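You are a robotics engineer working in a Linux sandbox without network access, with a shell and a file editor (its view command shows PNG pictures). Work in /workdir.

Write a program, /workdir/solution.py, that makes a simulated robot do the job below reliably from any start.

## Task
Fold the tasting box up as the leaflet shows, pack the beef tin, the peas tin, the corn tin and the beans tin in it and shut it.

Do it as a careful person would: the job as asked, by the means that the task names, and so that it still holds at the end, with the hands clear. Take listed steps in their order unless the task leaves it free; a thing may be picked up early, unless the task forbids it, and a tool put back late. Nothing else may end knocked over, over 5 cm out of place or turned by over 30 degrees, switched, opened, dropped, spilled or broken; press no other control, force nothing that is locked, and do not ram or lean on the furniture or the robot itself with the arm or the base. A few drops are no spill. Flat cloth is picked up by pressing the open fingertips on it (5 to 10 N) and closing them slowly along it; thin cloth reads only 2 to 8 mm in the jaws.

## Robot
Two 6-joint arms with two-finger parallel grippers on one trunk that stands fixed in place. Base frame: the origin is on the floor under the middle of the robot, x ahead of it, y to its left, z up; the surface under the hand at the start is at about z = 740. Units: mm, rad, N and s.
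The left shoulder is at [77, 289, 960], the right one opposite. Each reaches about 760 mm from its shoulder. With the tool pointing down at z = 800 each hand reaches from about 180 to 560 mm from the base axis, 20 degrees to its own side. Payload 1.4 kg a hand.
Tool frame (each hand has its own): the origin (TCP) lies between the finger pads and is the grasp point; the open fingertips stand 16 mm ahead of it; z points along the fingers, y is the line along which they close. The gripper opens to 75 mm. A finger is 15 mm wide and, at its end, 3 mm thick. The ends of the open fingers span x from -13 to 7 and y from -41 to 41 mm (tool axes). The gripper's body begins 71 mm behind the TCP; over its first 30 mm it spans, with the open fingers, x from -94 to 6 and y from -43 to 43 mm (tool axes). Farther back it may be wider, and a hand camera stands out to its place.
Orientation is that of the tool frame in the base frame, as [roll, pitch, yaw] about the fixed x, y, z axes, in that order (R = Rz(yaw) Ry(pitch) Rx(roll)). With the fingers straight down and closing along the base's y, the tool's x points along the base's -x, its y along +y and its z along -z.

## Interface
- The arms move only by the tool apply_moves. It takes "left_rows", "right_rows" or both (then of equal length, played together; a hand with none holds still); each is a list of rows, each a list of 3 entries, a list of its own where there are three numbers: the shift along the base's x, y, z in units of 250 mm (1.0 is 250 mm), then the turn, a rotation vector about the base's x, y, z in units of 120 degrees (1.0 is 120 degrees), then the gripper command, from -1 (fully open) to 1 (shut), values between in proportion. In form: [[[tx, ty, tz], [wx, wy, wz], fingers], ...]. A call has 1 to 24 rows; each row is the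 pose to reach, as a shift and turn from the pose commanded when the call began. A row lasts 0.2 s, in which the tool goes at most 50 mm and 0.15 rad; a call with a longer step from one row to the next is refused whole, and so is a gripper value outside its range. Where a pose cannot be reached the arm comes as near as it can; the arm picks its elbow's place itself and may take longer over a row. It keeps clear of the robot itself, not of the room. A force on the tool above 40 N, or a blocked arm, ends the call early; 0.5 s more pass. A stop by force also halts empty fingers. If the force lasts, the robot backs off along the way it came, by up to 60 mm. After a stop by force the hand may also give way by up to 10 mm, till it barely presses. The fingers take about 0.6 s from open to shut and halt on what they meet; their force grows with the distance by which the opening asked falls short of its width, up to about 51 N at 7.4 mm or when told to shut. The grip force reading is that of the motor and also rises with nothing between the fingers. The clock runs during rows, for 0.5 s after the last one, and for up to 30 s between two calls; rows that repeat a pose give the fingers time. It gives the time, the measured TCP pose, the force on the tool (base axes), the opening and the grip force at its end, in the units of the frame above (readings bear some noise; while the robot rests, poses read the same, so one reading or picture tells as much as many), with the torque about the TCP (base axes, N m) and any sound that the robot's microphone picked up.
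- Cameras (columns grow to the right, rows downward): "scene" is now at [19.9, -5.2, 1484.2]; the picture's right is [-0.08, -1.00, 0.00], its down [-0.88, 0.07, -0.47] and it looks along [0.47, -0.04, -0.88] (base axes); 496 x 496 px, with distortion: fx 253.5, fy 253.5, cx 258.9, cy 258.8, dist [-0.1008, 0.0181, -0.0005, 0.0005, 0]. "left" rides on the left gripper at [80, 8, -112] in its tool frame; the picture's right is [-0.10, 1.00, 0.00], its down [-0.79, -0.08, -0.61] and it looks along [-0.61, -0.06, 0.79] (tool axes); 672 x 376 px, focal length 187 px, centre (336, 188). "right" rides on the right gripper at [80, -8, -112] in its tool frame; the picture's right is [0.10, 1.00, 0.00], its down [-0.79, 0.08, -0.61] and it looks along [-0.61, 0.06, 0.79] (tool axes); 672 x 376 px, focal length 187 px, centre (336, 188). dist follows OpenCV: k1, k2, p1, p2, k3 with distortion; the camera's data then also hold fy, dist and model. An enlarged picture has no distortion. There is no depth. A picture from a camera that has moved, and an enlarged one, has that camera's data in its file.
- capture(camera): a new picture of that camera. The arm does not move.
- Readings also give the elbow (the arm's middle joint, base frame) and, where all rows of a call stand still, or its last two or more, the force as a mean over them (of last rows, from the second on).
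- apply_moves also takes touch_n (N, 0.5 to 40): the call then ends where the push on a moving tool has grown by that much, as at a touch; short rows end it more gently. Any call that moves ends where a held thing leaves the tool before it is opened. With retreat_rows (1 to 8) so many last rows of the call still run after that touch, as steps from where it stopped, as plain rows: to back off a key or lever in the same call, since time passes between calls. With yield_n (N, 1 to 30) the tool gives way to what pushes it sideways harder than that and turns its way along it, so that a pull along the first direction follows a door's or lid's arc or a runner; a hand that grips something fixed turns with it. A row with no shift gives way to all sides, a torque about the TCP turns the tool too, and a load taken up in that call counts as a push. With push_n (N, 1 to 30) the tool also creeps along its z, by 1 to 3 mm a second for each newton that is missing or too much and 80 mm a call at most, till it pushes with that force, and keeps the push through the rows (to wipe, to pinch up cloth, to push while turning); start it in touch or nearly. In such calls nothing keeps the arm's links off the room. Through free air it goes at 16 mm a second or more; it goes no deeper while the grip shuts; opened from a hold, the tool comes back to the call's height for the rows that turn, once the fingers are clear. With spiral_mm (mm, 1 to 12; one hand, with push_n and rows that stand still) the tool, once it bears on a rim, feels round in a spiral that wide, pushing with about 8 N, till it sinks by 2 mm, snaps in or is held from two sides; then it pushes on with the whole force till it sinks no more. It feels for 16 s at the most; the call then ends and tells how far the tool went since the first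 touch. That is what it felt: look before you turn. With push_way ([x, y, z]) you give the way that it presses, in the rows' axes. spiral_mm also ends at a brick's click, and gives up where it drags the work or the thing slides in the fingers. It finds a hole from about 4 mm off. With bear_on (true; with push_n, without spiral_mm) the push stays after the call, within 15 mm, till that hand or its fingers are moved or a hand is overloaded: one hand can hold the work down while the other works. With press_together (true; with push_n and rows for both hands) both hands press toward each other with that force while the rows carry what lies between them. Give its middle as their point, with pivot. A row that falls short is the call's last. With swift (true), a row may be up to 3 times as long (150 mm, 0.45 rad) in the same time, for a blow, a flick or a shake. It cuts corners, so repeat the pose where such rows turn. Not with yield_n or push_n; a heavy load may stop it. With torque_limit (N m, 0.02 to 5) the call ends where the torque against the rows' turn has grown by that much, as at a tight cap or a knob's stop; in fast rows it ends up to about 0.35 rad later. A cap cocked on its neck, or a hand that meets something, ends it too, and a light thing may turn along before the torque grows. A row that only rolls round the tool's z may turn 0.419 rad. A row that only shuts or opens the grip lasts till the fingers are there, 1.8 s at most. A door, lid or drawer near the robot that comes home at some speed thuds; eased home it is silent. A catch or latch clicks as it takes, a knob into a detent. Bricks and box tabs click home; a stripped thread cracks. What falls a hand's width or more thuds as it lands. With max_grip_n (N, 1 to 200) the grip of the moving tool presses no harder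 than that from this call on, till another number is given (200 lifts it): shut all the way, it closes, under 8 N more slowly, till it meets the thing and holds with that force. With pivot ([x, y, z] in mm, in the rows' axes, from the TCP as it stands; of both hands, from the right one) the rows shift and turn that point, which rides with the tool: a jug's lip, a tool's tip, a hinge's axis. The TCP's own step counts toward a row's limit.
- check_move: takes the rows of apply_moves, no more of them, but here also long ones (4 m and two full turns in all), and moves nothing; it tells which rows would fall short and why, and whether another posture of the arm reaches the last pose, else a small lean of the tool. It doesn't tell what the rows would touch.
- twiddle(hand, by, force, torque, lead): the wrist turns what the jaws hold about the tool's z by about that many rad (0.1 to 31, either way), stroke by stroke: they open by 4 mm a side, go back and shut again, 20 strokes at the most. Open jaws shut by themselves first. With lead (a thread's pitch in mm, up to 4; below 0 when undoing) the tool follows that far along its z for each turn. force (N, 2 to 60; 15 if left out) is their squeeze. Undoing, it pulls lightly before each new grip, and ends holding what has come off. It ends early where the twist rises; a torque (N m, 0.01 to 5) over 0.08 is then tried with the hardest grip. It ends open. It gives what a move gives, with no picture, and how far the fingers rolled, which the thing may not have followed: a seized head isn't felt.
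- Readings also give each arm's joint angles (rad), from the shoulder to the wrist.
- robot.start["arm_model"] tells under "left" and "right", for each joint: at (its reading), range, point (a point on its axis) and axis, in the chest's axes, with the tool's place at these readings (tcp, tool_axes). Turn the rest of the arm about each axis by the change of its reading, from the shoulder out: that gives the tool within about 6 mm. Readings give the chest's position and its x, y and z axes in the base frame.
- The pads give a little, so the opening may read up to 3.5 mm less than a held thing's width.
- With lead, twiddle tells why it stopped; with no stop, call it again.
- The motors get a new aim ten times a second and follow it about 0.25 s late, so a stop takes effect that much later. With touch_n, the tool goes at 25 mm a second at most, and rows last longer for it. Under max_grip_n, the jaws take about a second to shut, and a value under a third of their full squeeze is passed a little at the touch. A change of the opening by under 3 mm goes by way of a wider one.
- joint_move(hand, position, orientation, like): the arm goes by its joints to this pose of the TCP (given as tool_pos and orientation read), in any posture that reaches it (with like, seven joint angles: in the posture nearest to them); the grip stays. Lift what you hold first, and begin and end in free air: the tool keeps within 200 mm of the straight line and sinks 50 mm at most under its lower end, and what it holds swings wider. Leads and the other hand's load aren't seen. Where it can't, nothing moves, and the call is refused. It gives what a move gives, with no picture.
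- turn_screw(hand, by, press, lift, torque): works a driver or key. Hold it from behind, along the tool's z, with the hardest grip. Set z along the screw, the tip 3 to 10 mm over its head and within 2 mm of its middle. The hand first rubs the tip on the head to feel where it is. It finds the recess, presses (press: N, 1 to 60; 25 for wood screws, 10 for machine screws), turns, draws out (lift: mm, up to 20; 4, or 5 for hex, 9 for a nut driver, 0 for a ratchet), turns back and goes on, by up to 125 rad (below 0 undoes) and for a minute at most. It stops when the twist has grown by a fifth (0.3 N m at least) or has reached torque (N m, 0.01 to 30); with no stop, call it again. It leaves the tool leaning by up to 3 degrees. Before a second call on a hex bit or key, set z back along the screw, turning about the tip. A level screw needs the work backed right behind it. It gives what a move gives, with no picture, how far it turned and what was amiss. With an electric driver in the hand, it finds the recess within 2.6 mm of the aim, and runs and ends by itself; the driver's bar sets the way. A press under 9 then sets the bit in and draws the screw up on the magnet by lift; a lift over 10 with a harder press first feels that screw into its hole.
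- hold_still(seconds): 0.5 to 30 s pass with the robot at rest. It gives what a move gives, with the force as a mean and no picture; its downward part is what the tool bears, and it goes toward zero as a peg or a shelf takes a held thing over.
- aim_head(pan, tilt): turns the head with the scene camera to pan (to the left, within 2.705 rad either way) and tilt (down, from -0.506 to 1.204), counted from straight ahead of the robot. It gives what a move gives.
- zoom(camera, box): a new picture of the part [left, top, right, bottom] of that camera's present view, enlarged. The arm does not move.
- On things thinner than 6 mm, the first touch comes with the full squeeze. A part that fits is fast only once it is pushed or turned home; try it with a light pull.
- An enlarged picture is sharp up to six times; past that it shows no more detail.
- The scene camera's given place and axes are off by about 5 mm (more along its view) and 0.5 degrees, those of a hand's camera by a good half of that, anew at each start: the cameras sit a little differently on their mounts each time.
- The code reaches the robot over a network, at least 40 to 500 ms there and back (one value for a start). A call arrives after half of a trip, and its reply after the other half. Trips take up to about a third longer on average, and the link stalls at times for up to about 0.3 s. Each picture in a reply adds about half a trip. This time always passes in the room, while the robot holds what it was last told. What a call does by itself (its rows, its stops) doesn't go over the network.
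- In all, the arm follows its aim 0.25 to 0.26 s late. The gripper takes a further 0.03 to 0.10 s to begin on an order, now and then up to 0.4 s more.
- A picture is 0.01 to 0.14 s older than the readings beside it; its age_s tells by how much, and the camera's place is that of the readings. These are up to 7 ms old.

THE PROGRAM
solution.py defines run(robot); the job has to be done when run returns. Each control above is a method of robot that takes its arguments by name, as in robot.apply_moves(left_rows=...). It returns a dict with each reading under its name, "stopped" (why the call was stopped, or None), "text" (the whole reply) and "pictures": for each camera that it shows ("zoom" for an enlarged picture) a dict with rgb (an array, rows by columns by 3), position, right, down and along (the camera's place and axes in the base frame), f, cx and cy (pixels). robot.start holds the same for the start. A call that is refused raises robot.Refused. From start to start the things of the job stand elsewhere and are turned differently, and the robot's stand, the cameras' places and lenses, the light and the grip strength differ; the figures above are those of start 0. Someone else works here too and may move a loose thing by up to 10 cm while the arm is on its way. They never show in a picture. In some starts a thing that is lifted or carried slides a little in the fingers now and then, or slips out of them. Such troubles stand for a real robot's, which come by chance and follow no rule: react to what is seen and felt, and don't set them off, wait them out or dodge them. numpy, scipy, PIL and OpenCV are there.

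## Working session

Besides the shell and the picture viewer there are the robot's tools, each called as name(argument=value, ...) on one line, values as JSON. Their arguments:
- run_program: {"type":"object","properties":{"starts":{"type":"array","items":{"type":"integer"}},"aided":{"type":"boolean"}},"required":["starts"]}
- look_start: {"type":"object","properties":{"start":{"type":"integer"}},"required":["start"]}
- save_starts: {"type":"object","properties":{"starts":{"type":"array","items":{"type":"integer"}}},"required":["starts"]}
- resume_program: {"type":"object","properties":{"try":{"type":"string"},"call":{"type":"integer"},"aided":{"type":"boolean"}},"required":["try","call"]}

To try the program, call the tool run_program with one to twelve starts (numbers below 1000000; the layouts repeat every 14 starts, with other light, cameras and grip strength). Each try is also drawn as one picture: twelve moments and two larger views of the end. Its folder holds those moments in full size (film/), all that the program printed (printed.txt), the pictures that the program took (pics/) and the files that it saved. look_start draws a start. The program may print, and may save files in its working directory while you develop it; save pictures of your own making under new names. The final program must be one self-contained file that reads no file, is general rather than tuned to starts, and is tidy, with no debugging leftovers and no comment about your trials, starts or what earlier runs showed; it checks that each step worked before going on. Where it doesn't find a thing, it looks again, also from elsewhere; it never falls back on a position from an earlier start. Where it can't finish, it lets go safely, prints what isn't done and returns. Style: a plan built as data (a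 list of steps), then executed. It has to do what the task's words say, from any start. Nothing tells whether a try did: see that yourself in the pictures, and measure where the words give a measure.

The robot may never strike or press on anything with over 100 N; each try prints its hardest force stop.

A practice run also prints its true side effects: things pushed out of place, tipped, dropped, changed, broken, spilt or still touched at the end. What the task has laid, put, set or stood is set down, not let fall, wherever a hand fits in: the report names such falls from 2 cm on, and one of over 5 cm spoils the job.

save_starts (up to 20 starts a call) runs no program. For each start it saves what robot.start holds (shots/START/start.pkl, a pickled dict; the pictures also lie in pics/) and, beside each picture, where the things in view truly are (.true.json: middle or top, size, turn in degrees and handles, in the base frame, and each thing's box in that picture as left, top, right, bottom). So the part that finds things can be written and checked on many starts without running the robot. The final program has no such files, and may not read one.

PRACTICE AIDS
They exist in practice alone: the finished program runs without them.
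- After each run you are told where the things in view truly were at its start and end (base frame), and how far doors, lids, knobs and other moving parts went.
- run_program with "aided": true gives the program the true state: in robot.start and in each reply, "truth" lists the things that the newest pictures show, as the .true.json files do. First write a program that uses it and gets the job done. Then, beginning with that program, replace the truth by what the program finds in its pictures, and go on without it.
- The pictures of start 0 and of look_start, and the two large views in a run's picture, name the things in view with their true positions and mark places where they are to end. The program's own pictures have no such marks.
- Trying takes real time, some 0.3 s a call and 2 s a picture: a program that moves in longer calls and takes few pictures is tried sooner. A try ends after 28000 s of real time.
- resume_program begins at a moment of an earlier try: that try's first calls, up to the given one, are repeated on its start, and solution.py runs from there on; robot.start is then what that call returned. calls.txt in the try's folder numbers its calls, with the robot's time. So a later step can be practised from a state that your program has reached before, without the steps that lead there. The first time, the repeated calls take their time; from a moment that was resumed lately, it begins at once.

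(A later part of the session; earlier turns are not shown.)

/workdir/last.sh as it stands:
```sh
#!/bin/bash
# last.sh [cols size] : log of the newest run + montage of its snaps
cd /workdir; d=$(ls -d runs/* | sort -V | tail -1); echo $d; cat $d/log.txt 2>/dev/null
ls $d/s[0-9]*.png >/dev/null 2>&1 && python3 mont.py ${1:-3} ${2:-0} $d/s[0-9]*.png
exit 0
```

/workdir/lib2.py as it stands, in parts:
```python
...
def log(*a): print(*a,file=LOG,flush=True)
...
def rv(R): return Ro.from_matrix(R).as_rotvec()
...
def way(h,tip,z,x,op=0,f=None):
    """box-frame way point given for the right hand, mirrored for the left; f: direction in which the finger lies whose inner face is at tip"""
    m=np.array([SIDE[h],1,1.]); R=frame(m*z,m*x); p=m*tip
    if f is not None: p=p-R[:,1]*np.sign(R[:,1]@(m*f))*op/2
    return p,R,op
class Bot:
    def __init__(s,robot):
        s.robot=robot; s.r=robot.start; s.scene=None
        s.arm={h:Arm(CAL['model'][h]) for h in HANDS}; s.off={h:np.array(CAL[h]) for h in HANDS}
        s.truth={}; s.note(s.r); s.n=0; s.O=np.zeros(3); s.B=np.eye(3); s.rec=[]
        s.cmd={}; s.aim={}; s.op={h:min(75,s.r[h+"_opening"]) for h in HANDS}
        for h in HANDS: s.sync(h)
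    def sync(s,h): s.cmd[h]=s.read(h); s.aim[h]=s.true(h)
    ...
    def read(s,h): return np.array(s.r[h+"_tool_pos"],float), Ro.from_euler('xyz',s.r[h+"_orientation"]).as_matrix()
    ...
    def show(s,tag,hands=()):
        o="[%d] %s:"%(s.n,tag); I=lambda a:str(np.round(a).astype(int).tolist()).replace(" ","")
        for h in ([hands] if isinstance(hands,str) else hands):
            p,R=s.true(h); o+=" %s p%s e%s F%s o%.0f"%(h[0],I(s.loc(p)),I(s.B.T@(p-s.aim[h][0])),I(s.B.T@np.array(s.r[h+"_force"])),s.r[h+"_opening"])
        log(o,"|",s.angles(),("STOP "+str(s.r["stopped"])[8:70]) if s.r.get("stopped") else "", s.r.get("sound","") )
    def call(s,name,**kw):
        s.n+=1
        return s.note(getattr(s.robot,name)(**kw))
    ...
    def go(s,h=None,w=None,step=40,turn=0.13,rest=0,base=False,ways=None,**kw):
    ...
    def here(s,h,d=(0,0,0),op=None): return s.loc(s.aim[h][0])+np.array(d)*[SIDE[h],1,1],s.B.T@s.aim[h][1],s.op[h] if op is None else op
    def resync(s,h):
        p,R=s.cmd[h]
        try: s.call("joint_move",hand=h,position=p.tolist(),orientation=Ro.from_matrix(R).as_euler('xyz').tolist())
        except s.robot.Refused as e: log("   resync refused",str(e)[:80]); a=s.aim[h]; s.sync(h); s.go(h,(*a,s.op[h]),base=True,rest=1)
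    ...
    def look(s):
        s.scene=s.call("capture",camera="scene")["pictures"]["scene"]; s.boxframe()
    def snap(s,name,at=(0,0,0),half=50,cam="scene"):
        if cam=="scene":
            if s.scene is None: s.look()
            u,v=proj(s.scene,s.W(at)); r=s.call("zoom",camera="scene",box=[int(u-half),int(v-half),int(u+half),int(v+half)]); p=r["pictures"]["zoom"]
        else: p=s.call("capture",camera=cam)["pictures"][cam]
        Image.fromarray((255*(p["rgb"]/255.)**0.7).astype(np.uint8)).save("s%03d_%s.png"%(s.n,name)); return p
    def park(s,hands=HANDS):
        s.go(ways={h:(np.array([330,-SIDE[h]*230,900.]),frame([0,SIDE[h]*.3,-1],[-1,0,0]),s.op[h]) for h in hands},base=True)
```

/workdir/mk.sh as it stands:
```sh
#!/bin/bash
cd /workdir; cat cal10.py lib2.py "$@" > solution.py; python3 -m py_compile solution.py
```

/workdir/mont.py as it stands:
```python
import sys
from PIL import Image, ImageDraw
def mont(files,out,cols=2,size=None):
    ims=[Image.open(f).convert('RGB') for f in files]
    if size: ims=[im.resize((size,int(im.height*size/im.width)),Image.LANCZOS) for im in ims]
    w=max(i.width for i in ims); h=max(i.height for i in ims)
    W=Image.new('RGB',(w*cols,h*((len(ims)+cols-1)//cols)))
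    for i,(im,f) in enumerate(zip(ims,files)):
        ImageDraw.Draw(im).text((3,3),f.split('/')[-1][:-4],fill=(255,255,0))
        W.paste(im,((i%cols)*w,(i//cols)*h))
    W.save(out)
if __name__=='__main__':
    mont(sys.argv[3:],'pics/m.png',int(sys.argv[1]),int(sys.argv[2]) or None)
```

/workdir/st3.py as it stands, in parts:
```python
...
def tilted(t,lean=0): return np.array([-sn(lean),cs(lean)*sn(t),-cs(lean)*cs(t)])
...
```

```bash
cd /workdir; ./last.sh 2 600 | sed 's/LBE=90 //; s/RBE=90 //; s/LLW=95 //; s/RLW=91 //'
```

```text
runs/057_start10
[464] start: r p[11,-44,54] e[0,0,0] F[3,-4,8] o40 | BW=90 IW=85 LID=87 LF=93 WT=94 box[0 0 1] y-91 t0  
[466] press None: r p[12,-45,53] e[0,0,-1] F[5,-5,16] o40 | BW=90 IW=85 LID=87 LF=93 WT=94 box[0 0 1] y-91 t0  
[468] press None: r p[12,-45,52] e[0,0,0] F[5,-5,21] o40 | BW=90 IW=85 LID=87 LF=93 WT=94 box[0 0 1] y-91 t0  
[470] press None: r p[12,-45,52] e[0,0,-1] F[6,-6,28] o40 | BW=90 IW=85 LID=87 LF=93 WT=95 box[0 0 1] y-91 t0  
[473] wait None: r p[11,-43,46] e[-1,2,-6] F[4,-5,24] o40 | BW=87 IW=84 LID=93 LF=96 WT=95 box[ 0 -1  1] y-91 t0  
[475] wait None: r p[11,-43,45] e[-1,2,-7] F[5,-7,24] o40 | BW=87 IW=84 LID=94 LF=98 WT=95 box[ 0 -1  1] y-91 t0  
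[477] up None: r p[11,-43,46] e[-1,2,-10] F[6,-8,15] o40 | BW=87 IW=84 LID=94 LF=98 WT=95 box[ 0 -1  1] y-91 t0  
[479] up None: r p[10,-42,47] e[-2,2,-13] F[3,-6,3] o40 | BW=87 IW=84 LID=94 LF=98 WT=95 box[ 0 -1  2] y-91 t0  
[481] up None: r p[10,-42,49] e[-2,3,-15] F[-1,-3,-4] o40 | BW=87 IW=84 LID=94 LF=99 WT=95 box[ 0 -2  2] y-91 t1  
[483] up None: r p[10,-42,54] e[-2,3,-16] F[0,-1,-4] o40 | BW=87 IW=84 LID=93 LF=101 WT=95 box[ 0 -3  5] y-91 t3  
[485] up None: r p[9,-41,66] e[-3,4,-14] F[0,-2,-4] o40 | BW=87 IW=84 LID=93 LF=105 WT=95 box[-1 -6 11] y-92 t7  
[487] up None: r p[8,-40,75] e[-4,5,-15] F[-1,1,-4] o40 | BW=87 IW=84 LID=93 LF=109 WT=95 box[-1 -8 16] y-92 t11  
```

```bash
cd /workdir && cat > e22.py <<'EOF'
def run(robot):
    b=Bot(robot); b.n=450; b.look(); b.only=["BW","LID","LF","WT"]; h="right"; g="left"; b.show("start",h); b.op[g]=0; b.op[h]=40
    S=lambda tag,hs=h:(b.call("capture",camera="scene"),b.show(tag,hs))
    F=lambda t,w,v=-26:way(h,(10,v,w),tilted(t,22),(1,0,0),40,(0,1,0))
    for t,w,v in((10,63,-26),(0,63,-26),(-10,62,-25),(-20,60,-22),(-22,54,-20),(-22,50,-20),(-22,47,-20),(-22,44,-20)):
        r=b.go(h,F(t,w,v),step=4,rest=1); S("t%d %s"%(t,r.get("heard")))
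        if b.truth["lid"]["now"]>91.5: break
    b.snap("shut",(0,0,40),half=40)
    for k in range(2): r=b.call("hold_still",seconds=30); S("wait %s"%r.get("heard"))
    for dw in(4,4,4,6,10,10,20,20): r=b.go(h,b.here(h,(0,0,dw)),step=3,rest=1); S("up %s"%r.get("heard"))
    b.snap("end",(0,0,40),half=40)
EOF
./mk.sh st2.py st3.py st4.py st5.py e22.py
```

```text
(no output)
```

resume_program(try="055_start10", call=450, aided=true)

```text
start 10: the program ran to its end; ended at 700 s after 39 calls; force stops 0; side effects: tasting box back is still touched; picture: runs/058_start10/film.png
truly, at the start (base frame, mm): tasting box middle [403.0, 40.0, 741.0], turned -86.0 degrees; beef tin middle [214.0, 257.0, 750.0], turned 88.0 degrees; tasting box inside top [405.0, 40.0, 743.0], turned -86.0 degrees; peas tin middle [488.0, 292.0, 750.0], turned 14.0 degrees; corn tin middle [229.0, -272.0, 750.0], turned -59.0 degrees; beans tin middle [345.0, -193.0, 750.0], turned -159.0 degrees; tasting box right front ear middle [311.0, -77.0, 741.0], turned to -0.0 degrees (shut 90.0, open 0.0); tasting box right side middle [410.0, -70.0, 741.0], turned to 0.0 degrees (shut 90.0, open 0.0); tasting box left front ear middle [296.0, 143.0, 741.0], turned to -0.0 degrees (shut 90.0, open 0.0); tasting box right back ear middle [507.0, -63.0, 741.0], turned to 0.0 degrees (shut 90.0, open 0.0); tasting box left side middle [396.0, 150.0, 741.0], turned to 0.0 degrees (shut 90.0, open 0.0); tasting box front wall middle [306.0, 33.0, 741.0], turned to -0.0 degrees (shut 90.0, open 0.0); tasting box wall top middle [279.0, 31.0, 741.0], turned to -0.0 degrees (shut 90.0, open 0.0); tasting box inner wall middle [252.0, 30.0, 741.0], turned to 0.0 degrees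 (shut 90.0, open 0.0); tasting box back wall middle [501.0, 46.0, 741.0], turned to -0.0 degrees (shut 90.0, open 0.0); tasting box left back ear middle [493.0, 156.0, 741.0], turned to 0.0 degrees (shut 90.0, open 0.0)
truly, at the end (base frame, mm): tasting box middle [322.0, 5.0, 741.0], turned -91.0 degrees; beef tin middle [307.0, 40.0, 753.0], turned 87.0 degrees; peas tin middle [361.0, 47.0, 753.0], turned -92.0 degrees; corn tin middle [296.0, -30.0, 753.0], turned 89.0 degrees; beans tin middle [362.0, -34.0, 753.0], turned -90.0 degrees; tasting box back wall middle [398.0, 3.0, 765.0], turned to 85.7 degrees (shut 90.0, open 0.0); tasting box lid flap middle [274.0, 6.0, 862.0], turned to 67.1 degrees (shut 90.0, open 0.0); tasting box left back ear middle [395.0, 64.0, 765.0], turned to 89.9 degrees (shut 90.0, open 0.0); tasting box lid middle [345.0, 5.0, 830.0], turned to 57.0 degrees (shut 90.0, open 0.0); tasting box wall top middle [251.0, 7.0, 788.0], turned to 91.4 degrees (shut 90.0, open 0.0); tasting box right lid wing middle [330.0, -77.0, 818.0], turned to 91.3 degrees (shut 90.0, open 0.0); tasting box inner wall middle [255.0, 7.0, 765.0], turned to 87.7 degrees (shut 90.0, open 0.0); tasting box front wall middle [248.0, 7.0, 765.0], turned to 89.4 degrees (shut 90.0, open 0.0); tasting box left lid wing middle [334.0, 85.0, 818.0], turned to 94.9 degrees (shut 90.0, open 0.0); tasting box left side middle [325.0, 92.0, 765.0], turned to 89.6 degrees (shut 90.0, open 0.0); tasting box right front ear middle [250.0, -50.0, 765.0], turned to 89.6 degrees (shut 90.0, open 0.0)
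truly, parts that move: tasting box right front ear turns from 90 (shut) to 0 (open) degrees: -0 at the start, -0 to 89.6 on the way, 89.6 at the end; tasting box right side turns from 90 (shut) to 0 (open) degrees: 0 at the start, 0 to 89.7 on the way, 89.6 at the end; tasting box left front ear turns from 90 (shut) to 0 (open) degrees: -0 at the start, -0 to 89.6 on the way, 89.6 at the end; tasting box right back ear turns from 90 (shut) to 0 (open) degrees: 0 at the start, 0 to 90.1 on the way, 90 at the end; tasting box left side turns from 90 (shut) to 0 (open) degrees: 0 at the start, 0 to 89.7 on the way, 89.6 at the end; tasting box front wall turns from 90 (shut) to 0 (open) degrees: -0 at the start, -0 to 89.4 on the way, 89.4 at the end; tasting box wall top turns from 90 (shut) to 0 (open) degrees: -0 at the start, -0 to 91.4 on the way, 91.4 at the end; tasting box inner wall turns from 90 (shut) to 0 (open) degrees: 0 at the start, 0 to 87.9 on the way, 87.7 at the end
```

```bash
cd /workdir; ./last.sh 2 600 | sed 's/LBE=90 //; s/RBE=90 //; s/LLW=95 //; s/RLW=91 //'
```

```text
runs/058_start10
[451] start: r p[12,-45,59] e[0,0,0] F[1,-3,4] o40 | BW=90 LID=82 LF=97 WT=91 box[0 0 1] y-91 t0  
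[453] t10 None: r p[11,-44,60] e[1,2,0] F[3,-5,2] o40 | BW=90 LID=83 LF=95 WT=91 box[0 0 1] y-91 t0  
[455] t0 None: r p[11,-44,61] e[1,2,-2] F[3,-5,1] o40 | BW=90 LID=83 LF=95 WT=91 box[0 0 1] y-91 t0  
[457] t-10 None: r p[11,-44,61] e[1,1,-5] F[3,-5,1] o40 | BW=90 LID=83 LF=95 WT=91 box[0 0 1] y-91 t0  
[459] t-20 None: r p[11,-44,61] e[1,-3,-6] F[3,-5,3] o40 | BW=90 LID=83 LF=95 WT=91 box[0 0 1] y-91 t0  
[461] t-22 None: r p[11,-44,61] e[1,-5,-1] F[3,-5,2] o40 | BW=90 LID=83 LF=95 WT=91 box[0 0 1] y-91 t0  
[463] t-22 None: r p[12,-44,58] e[2,-5,0] F[0,-3,4] o40 | BW=90 LID=84 LF=95 WT=91 box[0 0 1] y-91 t0  
[465] t-22 None: r p[11,-45,55] e[1,-6,1] F[1,-3,5] o40 | BW=90 LID=86 LF=94 WT=91 box[0 0 1] y-91 t0  
[467] t-22 None: r p[12,-45,54] e[2,-6,2] F[0,-3,12] o40 | BW=90 LID=87 LF=93 WT=91 box[0 0 1] y-91 t0  
[470] wait None: r p[11,-45,53] e[1,-6,2] F[2,-3,9] o40 | BW=90 LID=87 LF=93 WT=91 box[0 0 1] y-91 t0  
[472] wait None: r p[11,-45,53] e[1,-6,2] F[2,-4,8] o40 | BW=89 LID=88 LF=92 WT=91 box[ 0 -1  1] y-91 t0  
[474] up None: r p[11,-44,54] e[1,-6,-2] F[1,-3,0] o40 | BW=89 LID=88 LF=92 WT=91 box[ 0 -1  1] y-91 t0  
[476] up None: r p[11,-44,57] e[1,-6,-3] F[1,-2,-3] o40 | BW=89 LID=87 LF=92 WT=91 box[ 0 -1  1] y-91 t0  
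[478] up None: r p[11,-44,61] e[1,-6,-2] F[-1,0,-1] o40 | BW=89 LID=85 LF=93 WT=91 box[ 0 -1  1] y-91 t0  
[480] up None: r p[10,-44,68] e[0,-5,-2] F[1,-1,-2] o40 | BW=89 LID=83 LF=94 WT=91 box[ 0 -1  1] y-91 t0  
[482] up None: r p[9,-43,77] e[-1,-4,-2] F[0,-2,-2] o40 | BW=88 LID=80 LF=94 WT=91 box[ 0 -2  1] y-91 t0  
[484] up None: r p[9,-42,88] e[-1,-3,-1] F[1,-3,-1] o40 | BW=86 LID=78 LF=78 WT=91 box[ 0 -3  1] y-91 t0  
[486] up None: r p[5,-37,109] e[-5,1,0] F[0,0,-2] o40 | BW=86 LID=69 LF=68 WT=91 box[ 0 -3  1] y-91 t0  
[488] up None: r p[7,-38,130] e[-3,0,0] F[1,0,-1] o40 | BW=86 LID=57 LF=67 WT=91 box[ 0 -4  1] y-91 t0  
```

```bash
cd /workdir && python3 - <<'EOF'
s=open('lib2.py').read()
s=s.replace('''s.r[h+"_opening"])
        log(o''','''s.r[h+"_opening"])+(" ROT%.0f"%a if (a:=np.degrees(np.linalg.norm(rv(R@s.aim[h][1].T))))>5 else "")
        log(o''')
open('lib2.py','w').write(s)
s=open('e22.py').read()
s=s.replace('    F=lambda','    b.go(h,b.here(h),rest=2); b.go(g,[b.here(g,(0,12,20)),b.here(g,(60,25,90))]); b.resync(g); b.park([g]); S("alone")\n    F=lambda')
s=s.replace('for k in range(2): r=b.call("hold_still",seconds=30)','for k in range(1): r=b.call("hold_still",seconds=3)').replace('(4,4,4,6,10,10,20,20)','(4,4,4,6,10,20)')
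open('e22.py','w').write(s)
EOF
./mk.sh st2.py st3.py st4.py st5.py e22.py
```

```text
(no output)
```

resume_program(try="055_start10", call=450, aided=true)

```text
start 10: the program ran to its end; ended at 645 s after 36 calls; force stops 0; side effects: none; picture: runs/059_start10/film.png
truly, at the start (base frame, mm): tasting box middle [403.0, 40.0, 741.0], turned -86.0 degrees; beef tin middle [214.0, 257.0, 750.0], turned 88.0 degrees; tasting box inside top [405.0, 40.0, 743.0], turned -86.0 degrees; peas tin middle [488.0, 292.0, 750.0], turned 14.0 degrees; corn tin middle [229.0, -272.0, 750.0], turned -59.0 degrees; beans tin middle [345.0, -193.0, 750.0], turned -159.0 degrees; tasting box right front ear middle [311.0, -77.0, 741.0], turned to -0.0 degrees (shut 90.0, open 0.0); tasting box right side middle [410.0, -70.0, 741.0], turned to 0.0 degrees (shut 90.0, open 0.0); tasting box left front ear middle [296.0, 143.0, 741.0], turned to -0.0 degrees (shut 90.0, open 0.0); tasting box right back ear middle [507.0, -63.0, 741.0], turned to 0.0 degrees (shut 90.0, open 0.0); tasting box left side middle [396.0, 150.0, 741.0], turned to 0.0 degrees (shut 90.0, open 0.0); tasting box front wall middle [306.0, 33.0, 741.0], turned to -0.0 degrees (shut 90.0, open 0.0); tasting box wall top middle [279.0, 31.0, 741.0], turned to -0.0 degrees (shut 90.0, open 0.0); tasting box inner wall middle [252.0, 30.0, 741.0], turned to 0.0 degrees (shut 90.0, open 0.0); tasting box back wall middle [501.0, 46.0, 741.0], turned to -0.0 degrees (shut 90.0, open 0.0); tasting box left back ear middle [493.0, 156.0, 741.0], turned to 0.0 degrees (shut 90.0, open 0.0)
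truly, at the end (base frame, mm): tasting box middle [342.0, 10.0, 741.0], turned -92.0 degrees; peas tin middle [381.0, 50.0, 753.0], turned -93.0 degrees; tasting box wall top middle [271.0, 13.0, 788.0], turned to 91.3 degrees (shut 90.0, open 0.0); tasting box lid middle [349.0, 9.0, 788.0], turned to 92.9 degrees (shut 90.0, open 0.0); tasting box lid flap middle [279.0, 12.0, 769.0], turned to 86.7 degrees (shut 90.0, open 0.0); tasting box inner wall middle [275.0, 13.0, 765.0], turned to 87.9 degrees (shut 90.0, open 0.0); tasting box front wall middle [268.0, 13.0, 765.0], turned to 89.4 degrees (shut 90.0, open 0.0); tasting box right front ear middle [269.0, -45.0, 765.0], turned to 89.6 degrees (shut 90.0, open 0.0); tasting box right lid wing middle [343.0, -72.0, 770.0], turned to 91.3 degrees (shut 90.0, open 0.0); tasting box right side middle [338.0, -77.0, 765.0], turned to 89.7 degrees (shut 90.0, open 0.0); tasting box left front ear middle [274.0, 70.0, 765.0], turned to 89.6 degrees (shut 90.0, open 0.0); tasting box left lid wing middle [350.0, 90.0, 770.0], turned to 94.5 degrees (shut 90.0, open 0.0); tasting box left side middle [346.0, 96.0, 765.0], turned to 89.6 degrees (shut 90.0, open 0.0); tasting box back wall middle [417.0, 7.0, 765.0], turned to 87.3 degrees (shut 90.0, open 0.0); tasting box right back ear middle [410.0, -53.0, 765.0], turned to 89.4 degrees (shut 90.0, open 0.0); tasting box left back ear middle [415.0, 67.0, 765.0], turned to 89.4 degrees (shut 90.0, open 0.0)
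truly, parts that move: tasting box right front ear turns from 90 (shut) to 0 (open) degrees: -0 at the start, -0 to 89.6 on the way, 89.6 at the end; tasting box right side turns from 90 (shut) to 0 (open) degrees: 0 at the start, 0 to 89.7 on the way, 89.7 at the end; tasting box left front ear turns from 90 (shut) to 0 (open) degrees: -0 at the start, -0 to 89.6 on the way, 89.6 at the end; tasting box right back ear turns from 90 (shut) to 0 (open) degrees: 0 at the start, 0 to 90.1 on the way, 89.4 at the end; tasting box left side turns from 90 (shut) to 0 (open) degrees: 0 at the start, 0 to 89.7 on the way, 89.6 at the end; tasting box front wall turns from 90 (shut) to 0 (open) degrees: -0 at the start, -0 to 89.4 on the way, 89.4 at the end; tasting box wall top turns from 90 (shut) to 0 (open) degrees: -0 at the start, -0 to 91.3 on the way, 91.3 at the end; tasting box inner wall turns from 90 (shut) to 0 (open) degrees: 0 at the start, 0 to 87.9 on the way, 87.9 at the end
```

```bash
cd /workdir; ./last.sh 2 600 | sed 's/LBE=90 //; s/RBE=90 //; s/LLW=95 //; s/RLW=91 //'
```

```text
runs/059_start10
[451] start: r p[12,-45,59] e[0,0,0] F[1,-3,4] o40 | BW=90 LID=82 LF=97 WT=91 box[0 0 1] y-91 t0  
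[456] alone: r p[11,-41,61] e[-2,4,1] F[1,-1,2] o40 | BW=87 LID=85 LF=91 WT=91 box[-1  4  1] y-92 t0  
[458] t10 None: r p[4,-30,66] e[-6,16,6] F[1,0,2] o40 | BW=86 LID=83 LF=92 WT=91 box[-5 15  1] y-92 t0  
[460] t0 None: r p[3,-28,69] e[-7,18,6] F[1,-1,2] o40 | BW=86 LID=83 LF=92 WT=91 box[-5 16  1] y-92 t0  
[462] t-10 None: r p[3,-27,69] e[-7,18,4] F[2,-1,1] o40 | BW=86 LID=84 LF=92 WT=91 box[-5 16  1] y-92 t0  
[464] t-20 None: r p[5,-25,71] e[-5,15,4] F[2,-2,1] o40 | BW=87 LID=86 LF=91 WT=91 box[-5 16  1] y-92 t0  
[466] t-22 None: r p[5,-26,65] e[-5,12,4] F[1,-3,2] o40 | BW=87 LID=89 LF=90 WT=91 box[-5 16  1] y-92 t0  
[468] t-22 None: r p[5,-26,62] e[-5,12,5] F[-2,-1,3] o40 | BW=87 LID=91 LF=88 WT=91 box[-5 16  1] y-92 t0  
[470] t-22 None: r p[6,-27,59] e[-4,11,4] F[-1,0,3] o40 | BW=87 LID=93 LF=87 WT=91 box[-5 16  1] y-92 t0  
[473] wait None: r p[6,-27,59] e[-4,11,4] F[1,-1,2] o40 | BW=87 LID=93 LF=87 WT=91 box[-5 16  1] y-92 t0  
[475] up None: r p[6,-27,59] e[-4,12,1] F[-1,1,0] o40 | BW=87 LID=93 LF=87 WT=91 box[-5 16  1] y-92 t0  
[477] up None: r p[8,-30,63] e[-2,9,0] F[0,1,-2] o40 | BW=87 LID=93 LF=87 WT=91 box[-5 16  1] y-92 t0  
[479] up None: r p[7,-29,67] e[-3,9,0] F[-2,1,-2] o40 | BW=87 LID=93 LF=87 WT=91 box[-5 16  1] y-92 t0  
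[481] up None: r p[7,-29,72] e[-3,9,-1] F[-1,0,-1] o40 | BW=87 LID=93 LF=87 WT=91 box[-5 16  1] y-92 t0  
[483] up None: r p[7,-29,82] e[-3,10,0] F[-1,0,-2] o40 | BW=87 LID=93 LF=87 WT=91 box[-5 16  1] y-92 t0  
[485] up None: r p[7,-29,103] e[-3,9,0] F[-1,1,-1] o40 | BW=87 LID=93 LF=87 WT=91 box[-5 16  1] y-92 t0  
```

```bash
cd /workdir
cat outl.py; cat mkcal.py; cat an5.py; cat runs/016_start10/solution.py | tail -40
```

```text
HALF=[(0,-171.5),(30,-171.5),(32,-174.5),(62,-174.5),(64,-171.5),(80,-171.5),(83,-122),(87,-122),(87,-100),(89,-100),(89,-129.5),(121,-129.5),(131.5,-110),(131.5,-71),(133.5,-71),(133.5,71),(131.5,71),(131.5,104.5),(121,124),(89,124),(89,126),(97,130),(105,139),(113,152),(120,167),(120,236),(82,250),(82,257),(76,257),(65,296),(0,296)]
OUT=np.array(HALF+[(-u,v) for u,v in HALF[-2:0:-1]],float)
def samples(poly,step=4,minlen=12):
    P=[];N=[]
    for a,b in zip(poly,np.roll(poly,-1,0)):
        L=np.linalg.norm(b-a)
        if L<minlen or abs(abs(a[0])-88)<1.5 and abs(abs(b[0])-88)<1.5: continue
        d=(b-a)/L
        for t in np.linspace(2.5,L-2.5,max(2,int(L/step))): P.append(a+d*t); N.append([d[1],-d[0]])
    return np.array(P),np.array(N)
def brown(rgb):
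    f=cv2.GaussianBlur(rgb.astype(np.float32),(0,0),0.6); return np.log((f[...,0]+8)/(f[...,2]+8)), f.mean(2)
def edges(p,X,Xn,reach):
    ch,lum=brown(p['rgb']); uv=proj(p,X); n=proj(p,Xn)-uv
    t=np.arange(-reach-3,reach+3.01,0.5); n/=np.linalg.norm(n,axis=1)[:,None]
    S=(uv[:,None]+n[:,None]*t[None,:,None]-0.5).astype(np.float32)
    f=cv2.GaussianBlur(p['rgb'].astype(np.float32),(0,0),0.6)
    g=cv2.remap(f[...,2],S[...,0],S[...,1],cv2.INTER_LINEAR,borderValue=0); c=cv2.remap(ch,S[...,0],S[...,1],cv2.INTER_LINEAR,borderValue=0); l=cv2.remap(lum,S[...,0],S[...,1],cv2.INTER_LINEAR,borderValue=0)
    d=(g[:,7:-5]-g[:,5:-7]); ok=(c[:,:-12]-c[:,12:]>0.2)&(l[:,:-12]>45)&(l[:,12:]>60); d=d*ok
    k=d.argmax(1); good=(d.max(1)>5)&((X-p['position'])@p['along']>20)
    return uv+n*t[6:-6][k][:,None],n,good
def fitcam(p,O,B):
    from scipy.optimize import least_squares
    P,N=samples(OUT); X=O+np.c_[P,np.full(len(P),3.0)]@B.T; X[:,2]-=3*(((p['position']-X)*(np.c_[N,0*N[:,0]]@B.T)).sum(1)>0); Tn=np.c_[-N[:,1],N[:,0],np.zeros(len(P))]@B.T; Xn=X+np.c_[N,np.zeros(len(P))]@B.T
    def cam(x):
        D=Ro.from_rotvec(x[3:]/100).as_matrix(); q=dict(p); q['position']=p['position']+x[:3]
        for k in('right','down','along'): q[k]=D@p[k]
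        return q
    x=np.zeros(6)
    for reach in (25,15,8,4,3):
        q=cam(x); tg=proj(q,X+Tn)-proj(q,X); n=np.c_[tg[:,1],-tg[:,0]]; n/=np.linalg.norm(n,axis=1)[:,None]; n*=np.sign(((proj(q,Xn)-proj(q,X))*n).sum(1))[:,None]
        m,_,g=edges(q,X,Xn,reach)
        f=lambda x:np.r_[((proj(cam(x),X[g])-m[g])*n[g]).sum(1),x*0.03]
        s=least_squares(f,x,loss='cauchy',f_scale=max(0.5,reach/6)); x=s.x
    return x,cam(x),g.sum(),np.median(np.abs(s.fun)),m[g]
exec(open('an5.py').read().split("for run in")[0])
res={}
for run in ('016_start10','016_start5'):
    out,model=pickle.load(open(f'cal_{run}.pkl','rb')); res[run]={'model':{h:{k:np.array(v).tolist() for k,v in model[h].items()} for h in HANDS}}
    for h in HANDS:
        arm=Arm(model[h]); E=[e for e in out if e['h']==h]; M=[];y=[]; w=np.array([1,1,1,150,150,150])
        for e in E:
            r=e['r']; q=np.array(r[h+'_joint angles'])[JOINTS]; R=Ro.from_euler('xyz',r[h+'_orientation']).as_matrix(); tip=r[h+'_tool_pos']+R@[0,0,16]
            D=Ro.from_rotvec(e['x'][3:]/100).as_matrix(); true=e['q']['position']+D@(tip-e['p']['position'])
            y.append(np.r_[true-tip,e['x'][3:]/100]*w); J=arm.jac(q,tip)
            M.append(np.hstack([J*0.02,np.block([[R*2.5,np.zeros((3,3))],[np.zeros((3,3)),R*0.005]])])*w[:,None])
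        M=np.vstack(M); y=np.concatenate(y); x=np.linalg.solve(M.T@M+2*np.eye(12),M.T@y)
        res[run][h]=np.round(x[:6]*0.02,5).tolist(); print(run,h,np.degrees(x[:6]*.02),x[6:9]*2.5,np.degrees(x[9:]*.005))
open('cal10.py','w').write('CAL='+repr(res['016_start10'])+'\n')
import sys,glob
exec(open('lib.py').read().replace('open("log.txt","w")','sys.stdout'))
from scipy.optimize import least_squares
np.set_printoptions(precision=2)
def grav(arm,q):
    p,R,P,A=arm.chain(q); g=np.array([0,0,-9.81e-3])
    ms=[(1.0,(P[1]+P[2])/2,1),(0.5,P[2],1),(1.0,(P[2]+P[3])/2,2),(0.4,P[4],3),(0.4,P[5],4),(0.8,p+R@[-30,0,-100],5)]
    t=np.zeros(6)
    for m,c,k in ms:
        for j in range(k+1): t[j]+=A[j]@np.cross(c-P[j],m*g)
    return t
for run in ('016_start10','016_start5'):
    out,model=pickle.load(open(f'cal_{run}.pkl','rb'))
    for h in HANDS:
        arm=Arm(model[h]); E=[e for e in out if e['h']==h]
        Js=[];Y=[];G=[];Rs=[];Q=[]
        for e in E:
            r=e['r']; q=np.array(r[h+'_joint angles'])[JOINTS]; R=Ro.from_euler('xyz',r[h+'_orientation']).as_matrix(); tip=r[h+'_tool_pos']+R@[0,0,16]
            D=Ro.from_rotvec(e['x'][3:]/100).as_matrix(); true=e['q']['position']+D@(tip-e['p']['position'])
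            Y.append(np.r_[true-tip,e['x'][3:]/100]); Js.append(arm.jac(q,tip)); G.append(grav(arm,q)); Rs.append(R); Q.append(q)
        Y=np.array(Y);G=np.array(G); w=np.array([1,1,1,150,150,150])
        if run=='016_start10' and h=='left': print('G',G.min(0),G.max(0))
        for name in ('off','off+cam','off+cam+flex','off+cam+flex+back','off+cam+flex+back+base'):
            M=[]
            for J,g,R in zip(Js,G,Rs):
                c=[J*0.03]
                if 'cam' in name: c.append(np.block([[R*3,np.zeros((3,3))],[np.zeros((3,3)),R*0.01]]))
                if 'flex' in name: c.append(J*g*0.01)
                if 'back' in name: c.append(J*np.tanh(g/0.05)*0.01)
                if 'base' in name: c.append(np.block([[np.eye(3)*2,np.zeros((3,3))],[np.zeros((3,3)),np.eye(3)*0.005]]))
                M.append(np.hstack(c)*w[:,None])
            M=np.vstack(M); y=(Y*w).ravel()
            x=np.linalg.solve(M.T@M+0.5*np.eye(M.shape[1]),M.T@y); res=(y-M@x).reshape(-1,6)/w
            print(run,h,name,'rms pos',res[:,:3].std(0),'rot',np.degrees(res[:,3:].std(0)))
            if name=='off+cam+flex+back': print('   off',np.degrees(x[:6]*.03),'cam',x[6:9]*3,np.degrees(x[9:12]*.01),'flex',np.degrees(x[12:18]*.01),'back',np.degrees(x[18:24]*.01))
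        N=len(next(iter(rows.values())))
        for a in range(0,N,24):
            args={h+"_rows":[[((p-s.cmd[h][0])/250).tolist(),(rv(R@s.cmd[h][1].T)/np.radians(120)).tolist(),float(np.clip(g,-1,1))] for p,R,g in rows[h][a:a+24]] for h in way}
            r=s.call("apply_moves",**args,**kw)
            for h in way:
                p,R,g=rows[h][a:a+24][-1]; s.cmd[h]=(p,R); s.grip[h]=g
            if r["stopped"]:
                for h in way: s.cmd[h]=s.pose(h)
                return r
        return r
    def keep(s,tag,pic=None):
        s.rec.append(dict(tag=tag,r={k:v for k,v in s.r.items() if k not in('pictures','text')},cmd=dict(s.cmd),pic=pic,truth=dict(s.truth)))
    def dump(s): pickle.dump(dict(rec=s.rec,model=s.robot.start['arm_model']),open('rec.pkl','wb'))
    def jm(s,h,p,R,**kw):
        r=s.call("joint_move",hand=h,position=list(map(float,p)),orientation=Ro.from_matrix(R).as_euler('xyz').tolist(),**kw); s.cmd[h]=(np.array(p,float),R); return r
    def snap(s,name,at=None,half=70,cam="scene"):
        if cam=="scene":
            if s.scene is None: s.scene=s.call("capture",camera="scene")["pictures"]["scene"]
            u,v=proj(s.scene,s.O if at is None else at); r=s.call("zoom",camera="scene",box=[int(u-half),int(v-half),int(u+half),int(v+half)]); p=r["pictures"]["zoom"]
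        else: p=s.call("capture",camera=cam)["pictures"][cam]
        Image.fromarray(p["rgb"]).save("s%03d_%s.png"%(s.n,name)); return p
def run(robot):
    b=Bot(robot); b.boxframe(); W=b.W; rng=np.random.default_rng(1)
    b.go(left=(np.array([300,400,980.]),None,1),right=(np.array([300,-400,980.]),None,1))
    for h,sg in (("right",1),("left",-1)):
        n=0
        while n<26:
            u,v,w=rng.uniform(-20,130),rng.uniform(-130,110),rng.uniform(35,110); a=np.radians(-150+n*7.5+rng.uniform(-10,10))
            z=np.array([rng.uniform(-.9,.2),rng.uniform(-.3,.7),-1]); x=np.array([np.cos(a),np.sin(a),0])
            m=np.array([sg,1,1]); R=b.F(z*m,x*m); p=W(sg*u,v,w)-R@[0,0,16]
            q,err=b.arm[h].ik(p,R,np.array(b.r[h+"_joint angles"])[JOINTS],margin=0.1)
            cam=p+R@[100,0,-130]
            if err>0.5 or cam[2]<790 or (p+R@[-94,0,-65])[2]<785 or cam[0]<190: continue
            n+=1
            b.go(**{h:(p,R)},rest=2); b.keep(h+" air",b.call("capture",camera=h)["pictures"][h])
        b.keep(h+" shut",b.call("zoom",camera=h,box=[280,135,392,198])["pictures"]["zoom"])
        b.go(**{h:[(b.cmd[h][0]*[1,1,0]+[0,0,920],),(np.array([300,-sg*400,980.]),frame([0,0,-1],[-1,0,0]),-1)]},rest=2)
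        b.keep(h+" open",b.call("zoom",camera=h,box=[260,130,412,215])["pictures"]["zoom"])
    u0,v0=proj(b.scene,W(0,50,0)); b.keep("all scene",b.call("zoom",camera="scene",box=[int(u0-90),int(v0-90),int(u0+90),int(v0+90)])["pictures"]["zoom"])
    b.dump(); b.show("end")
```

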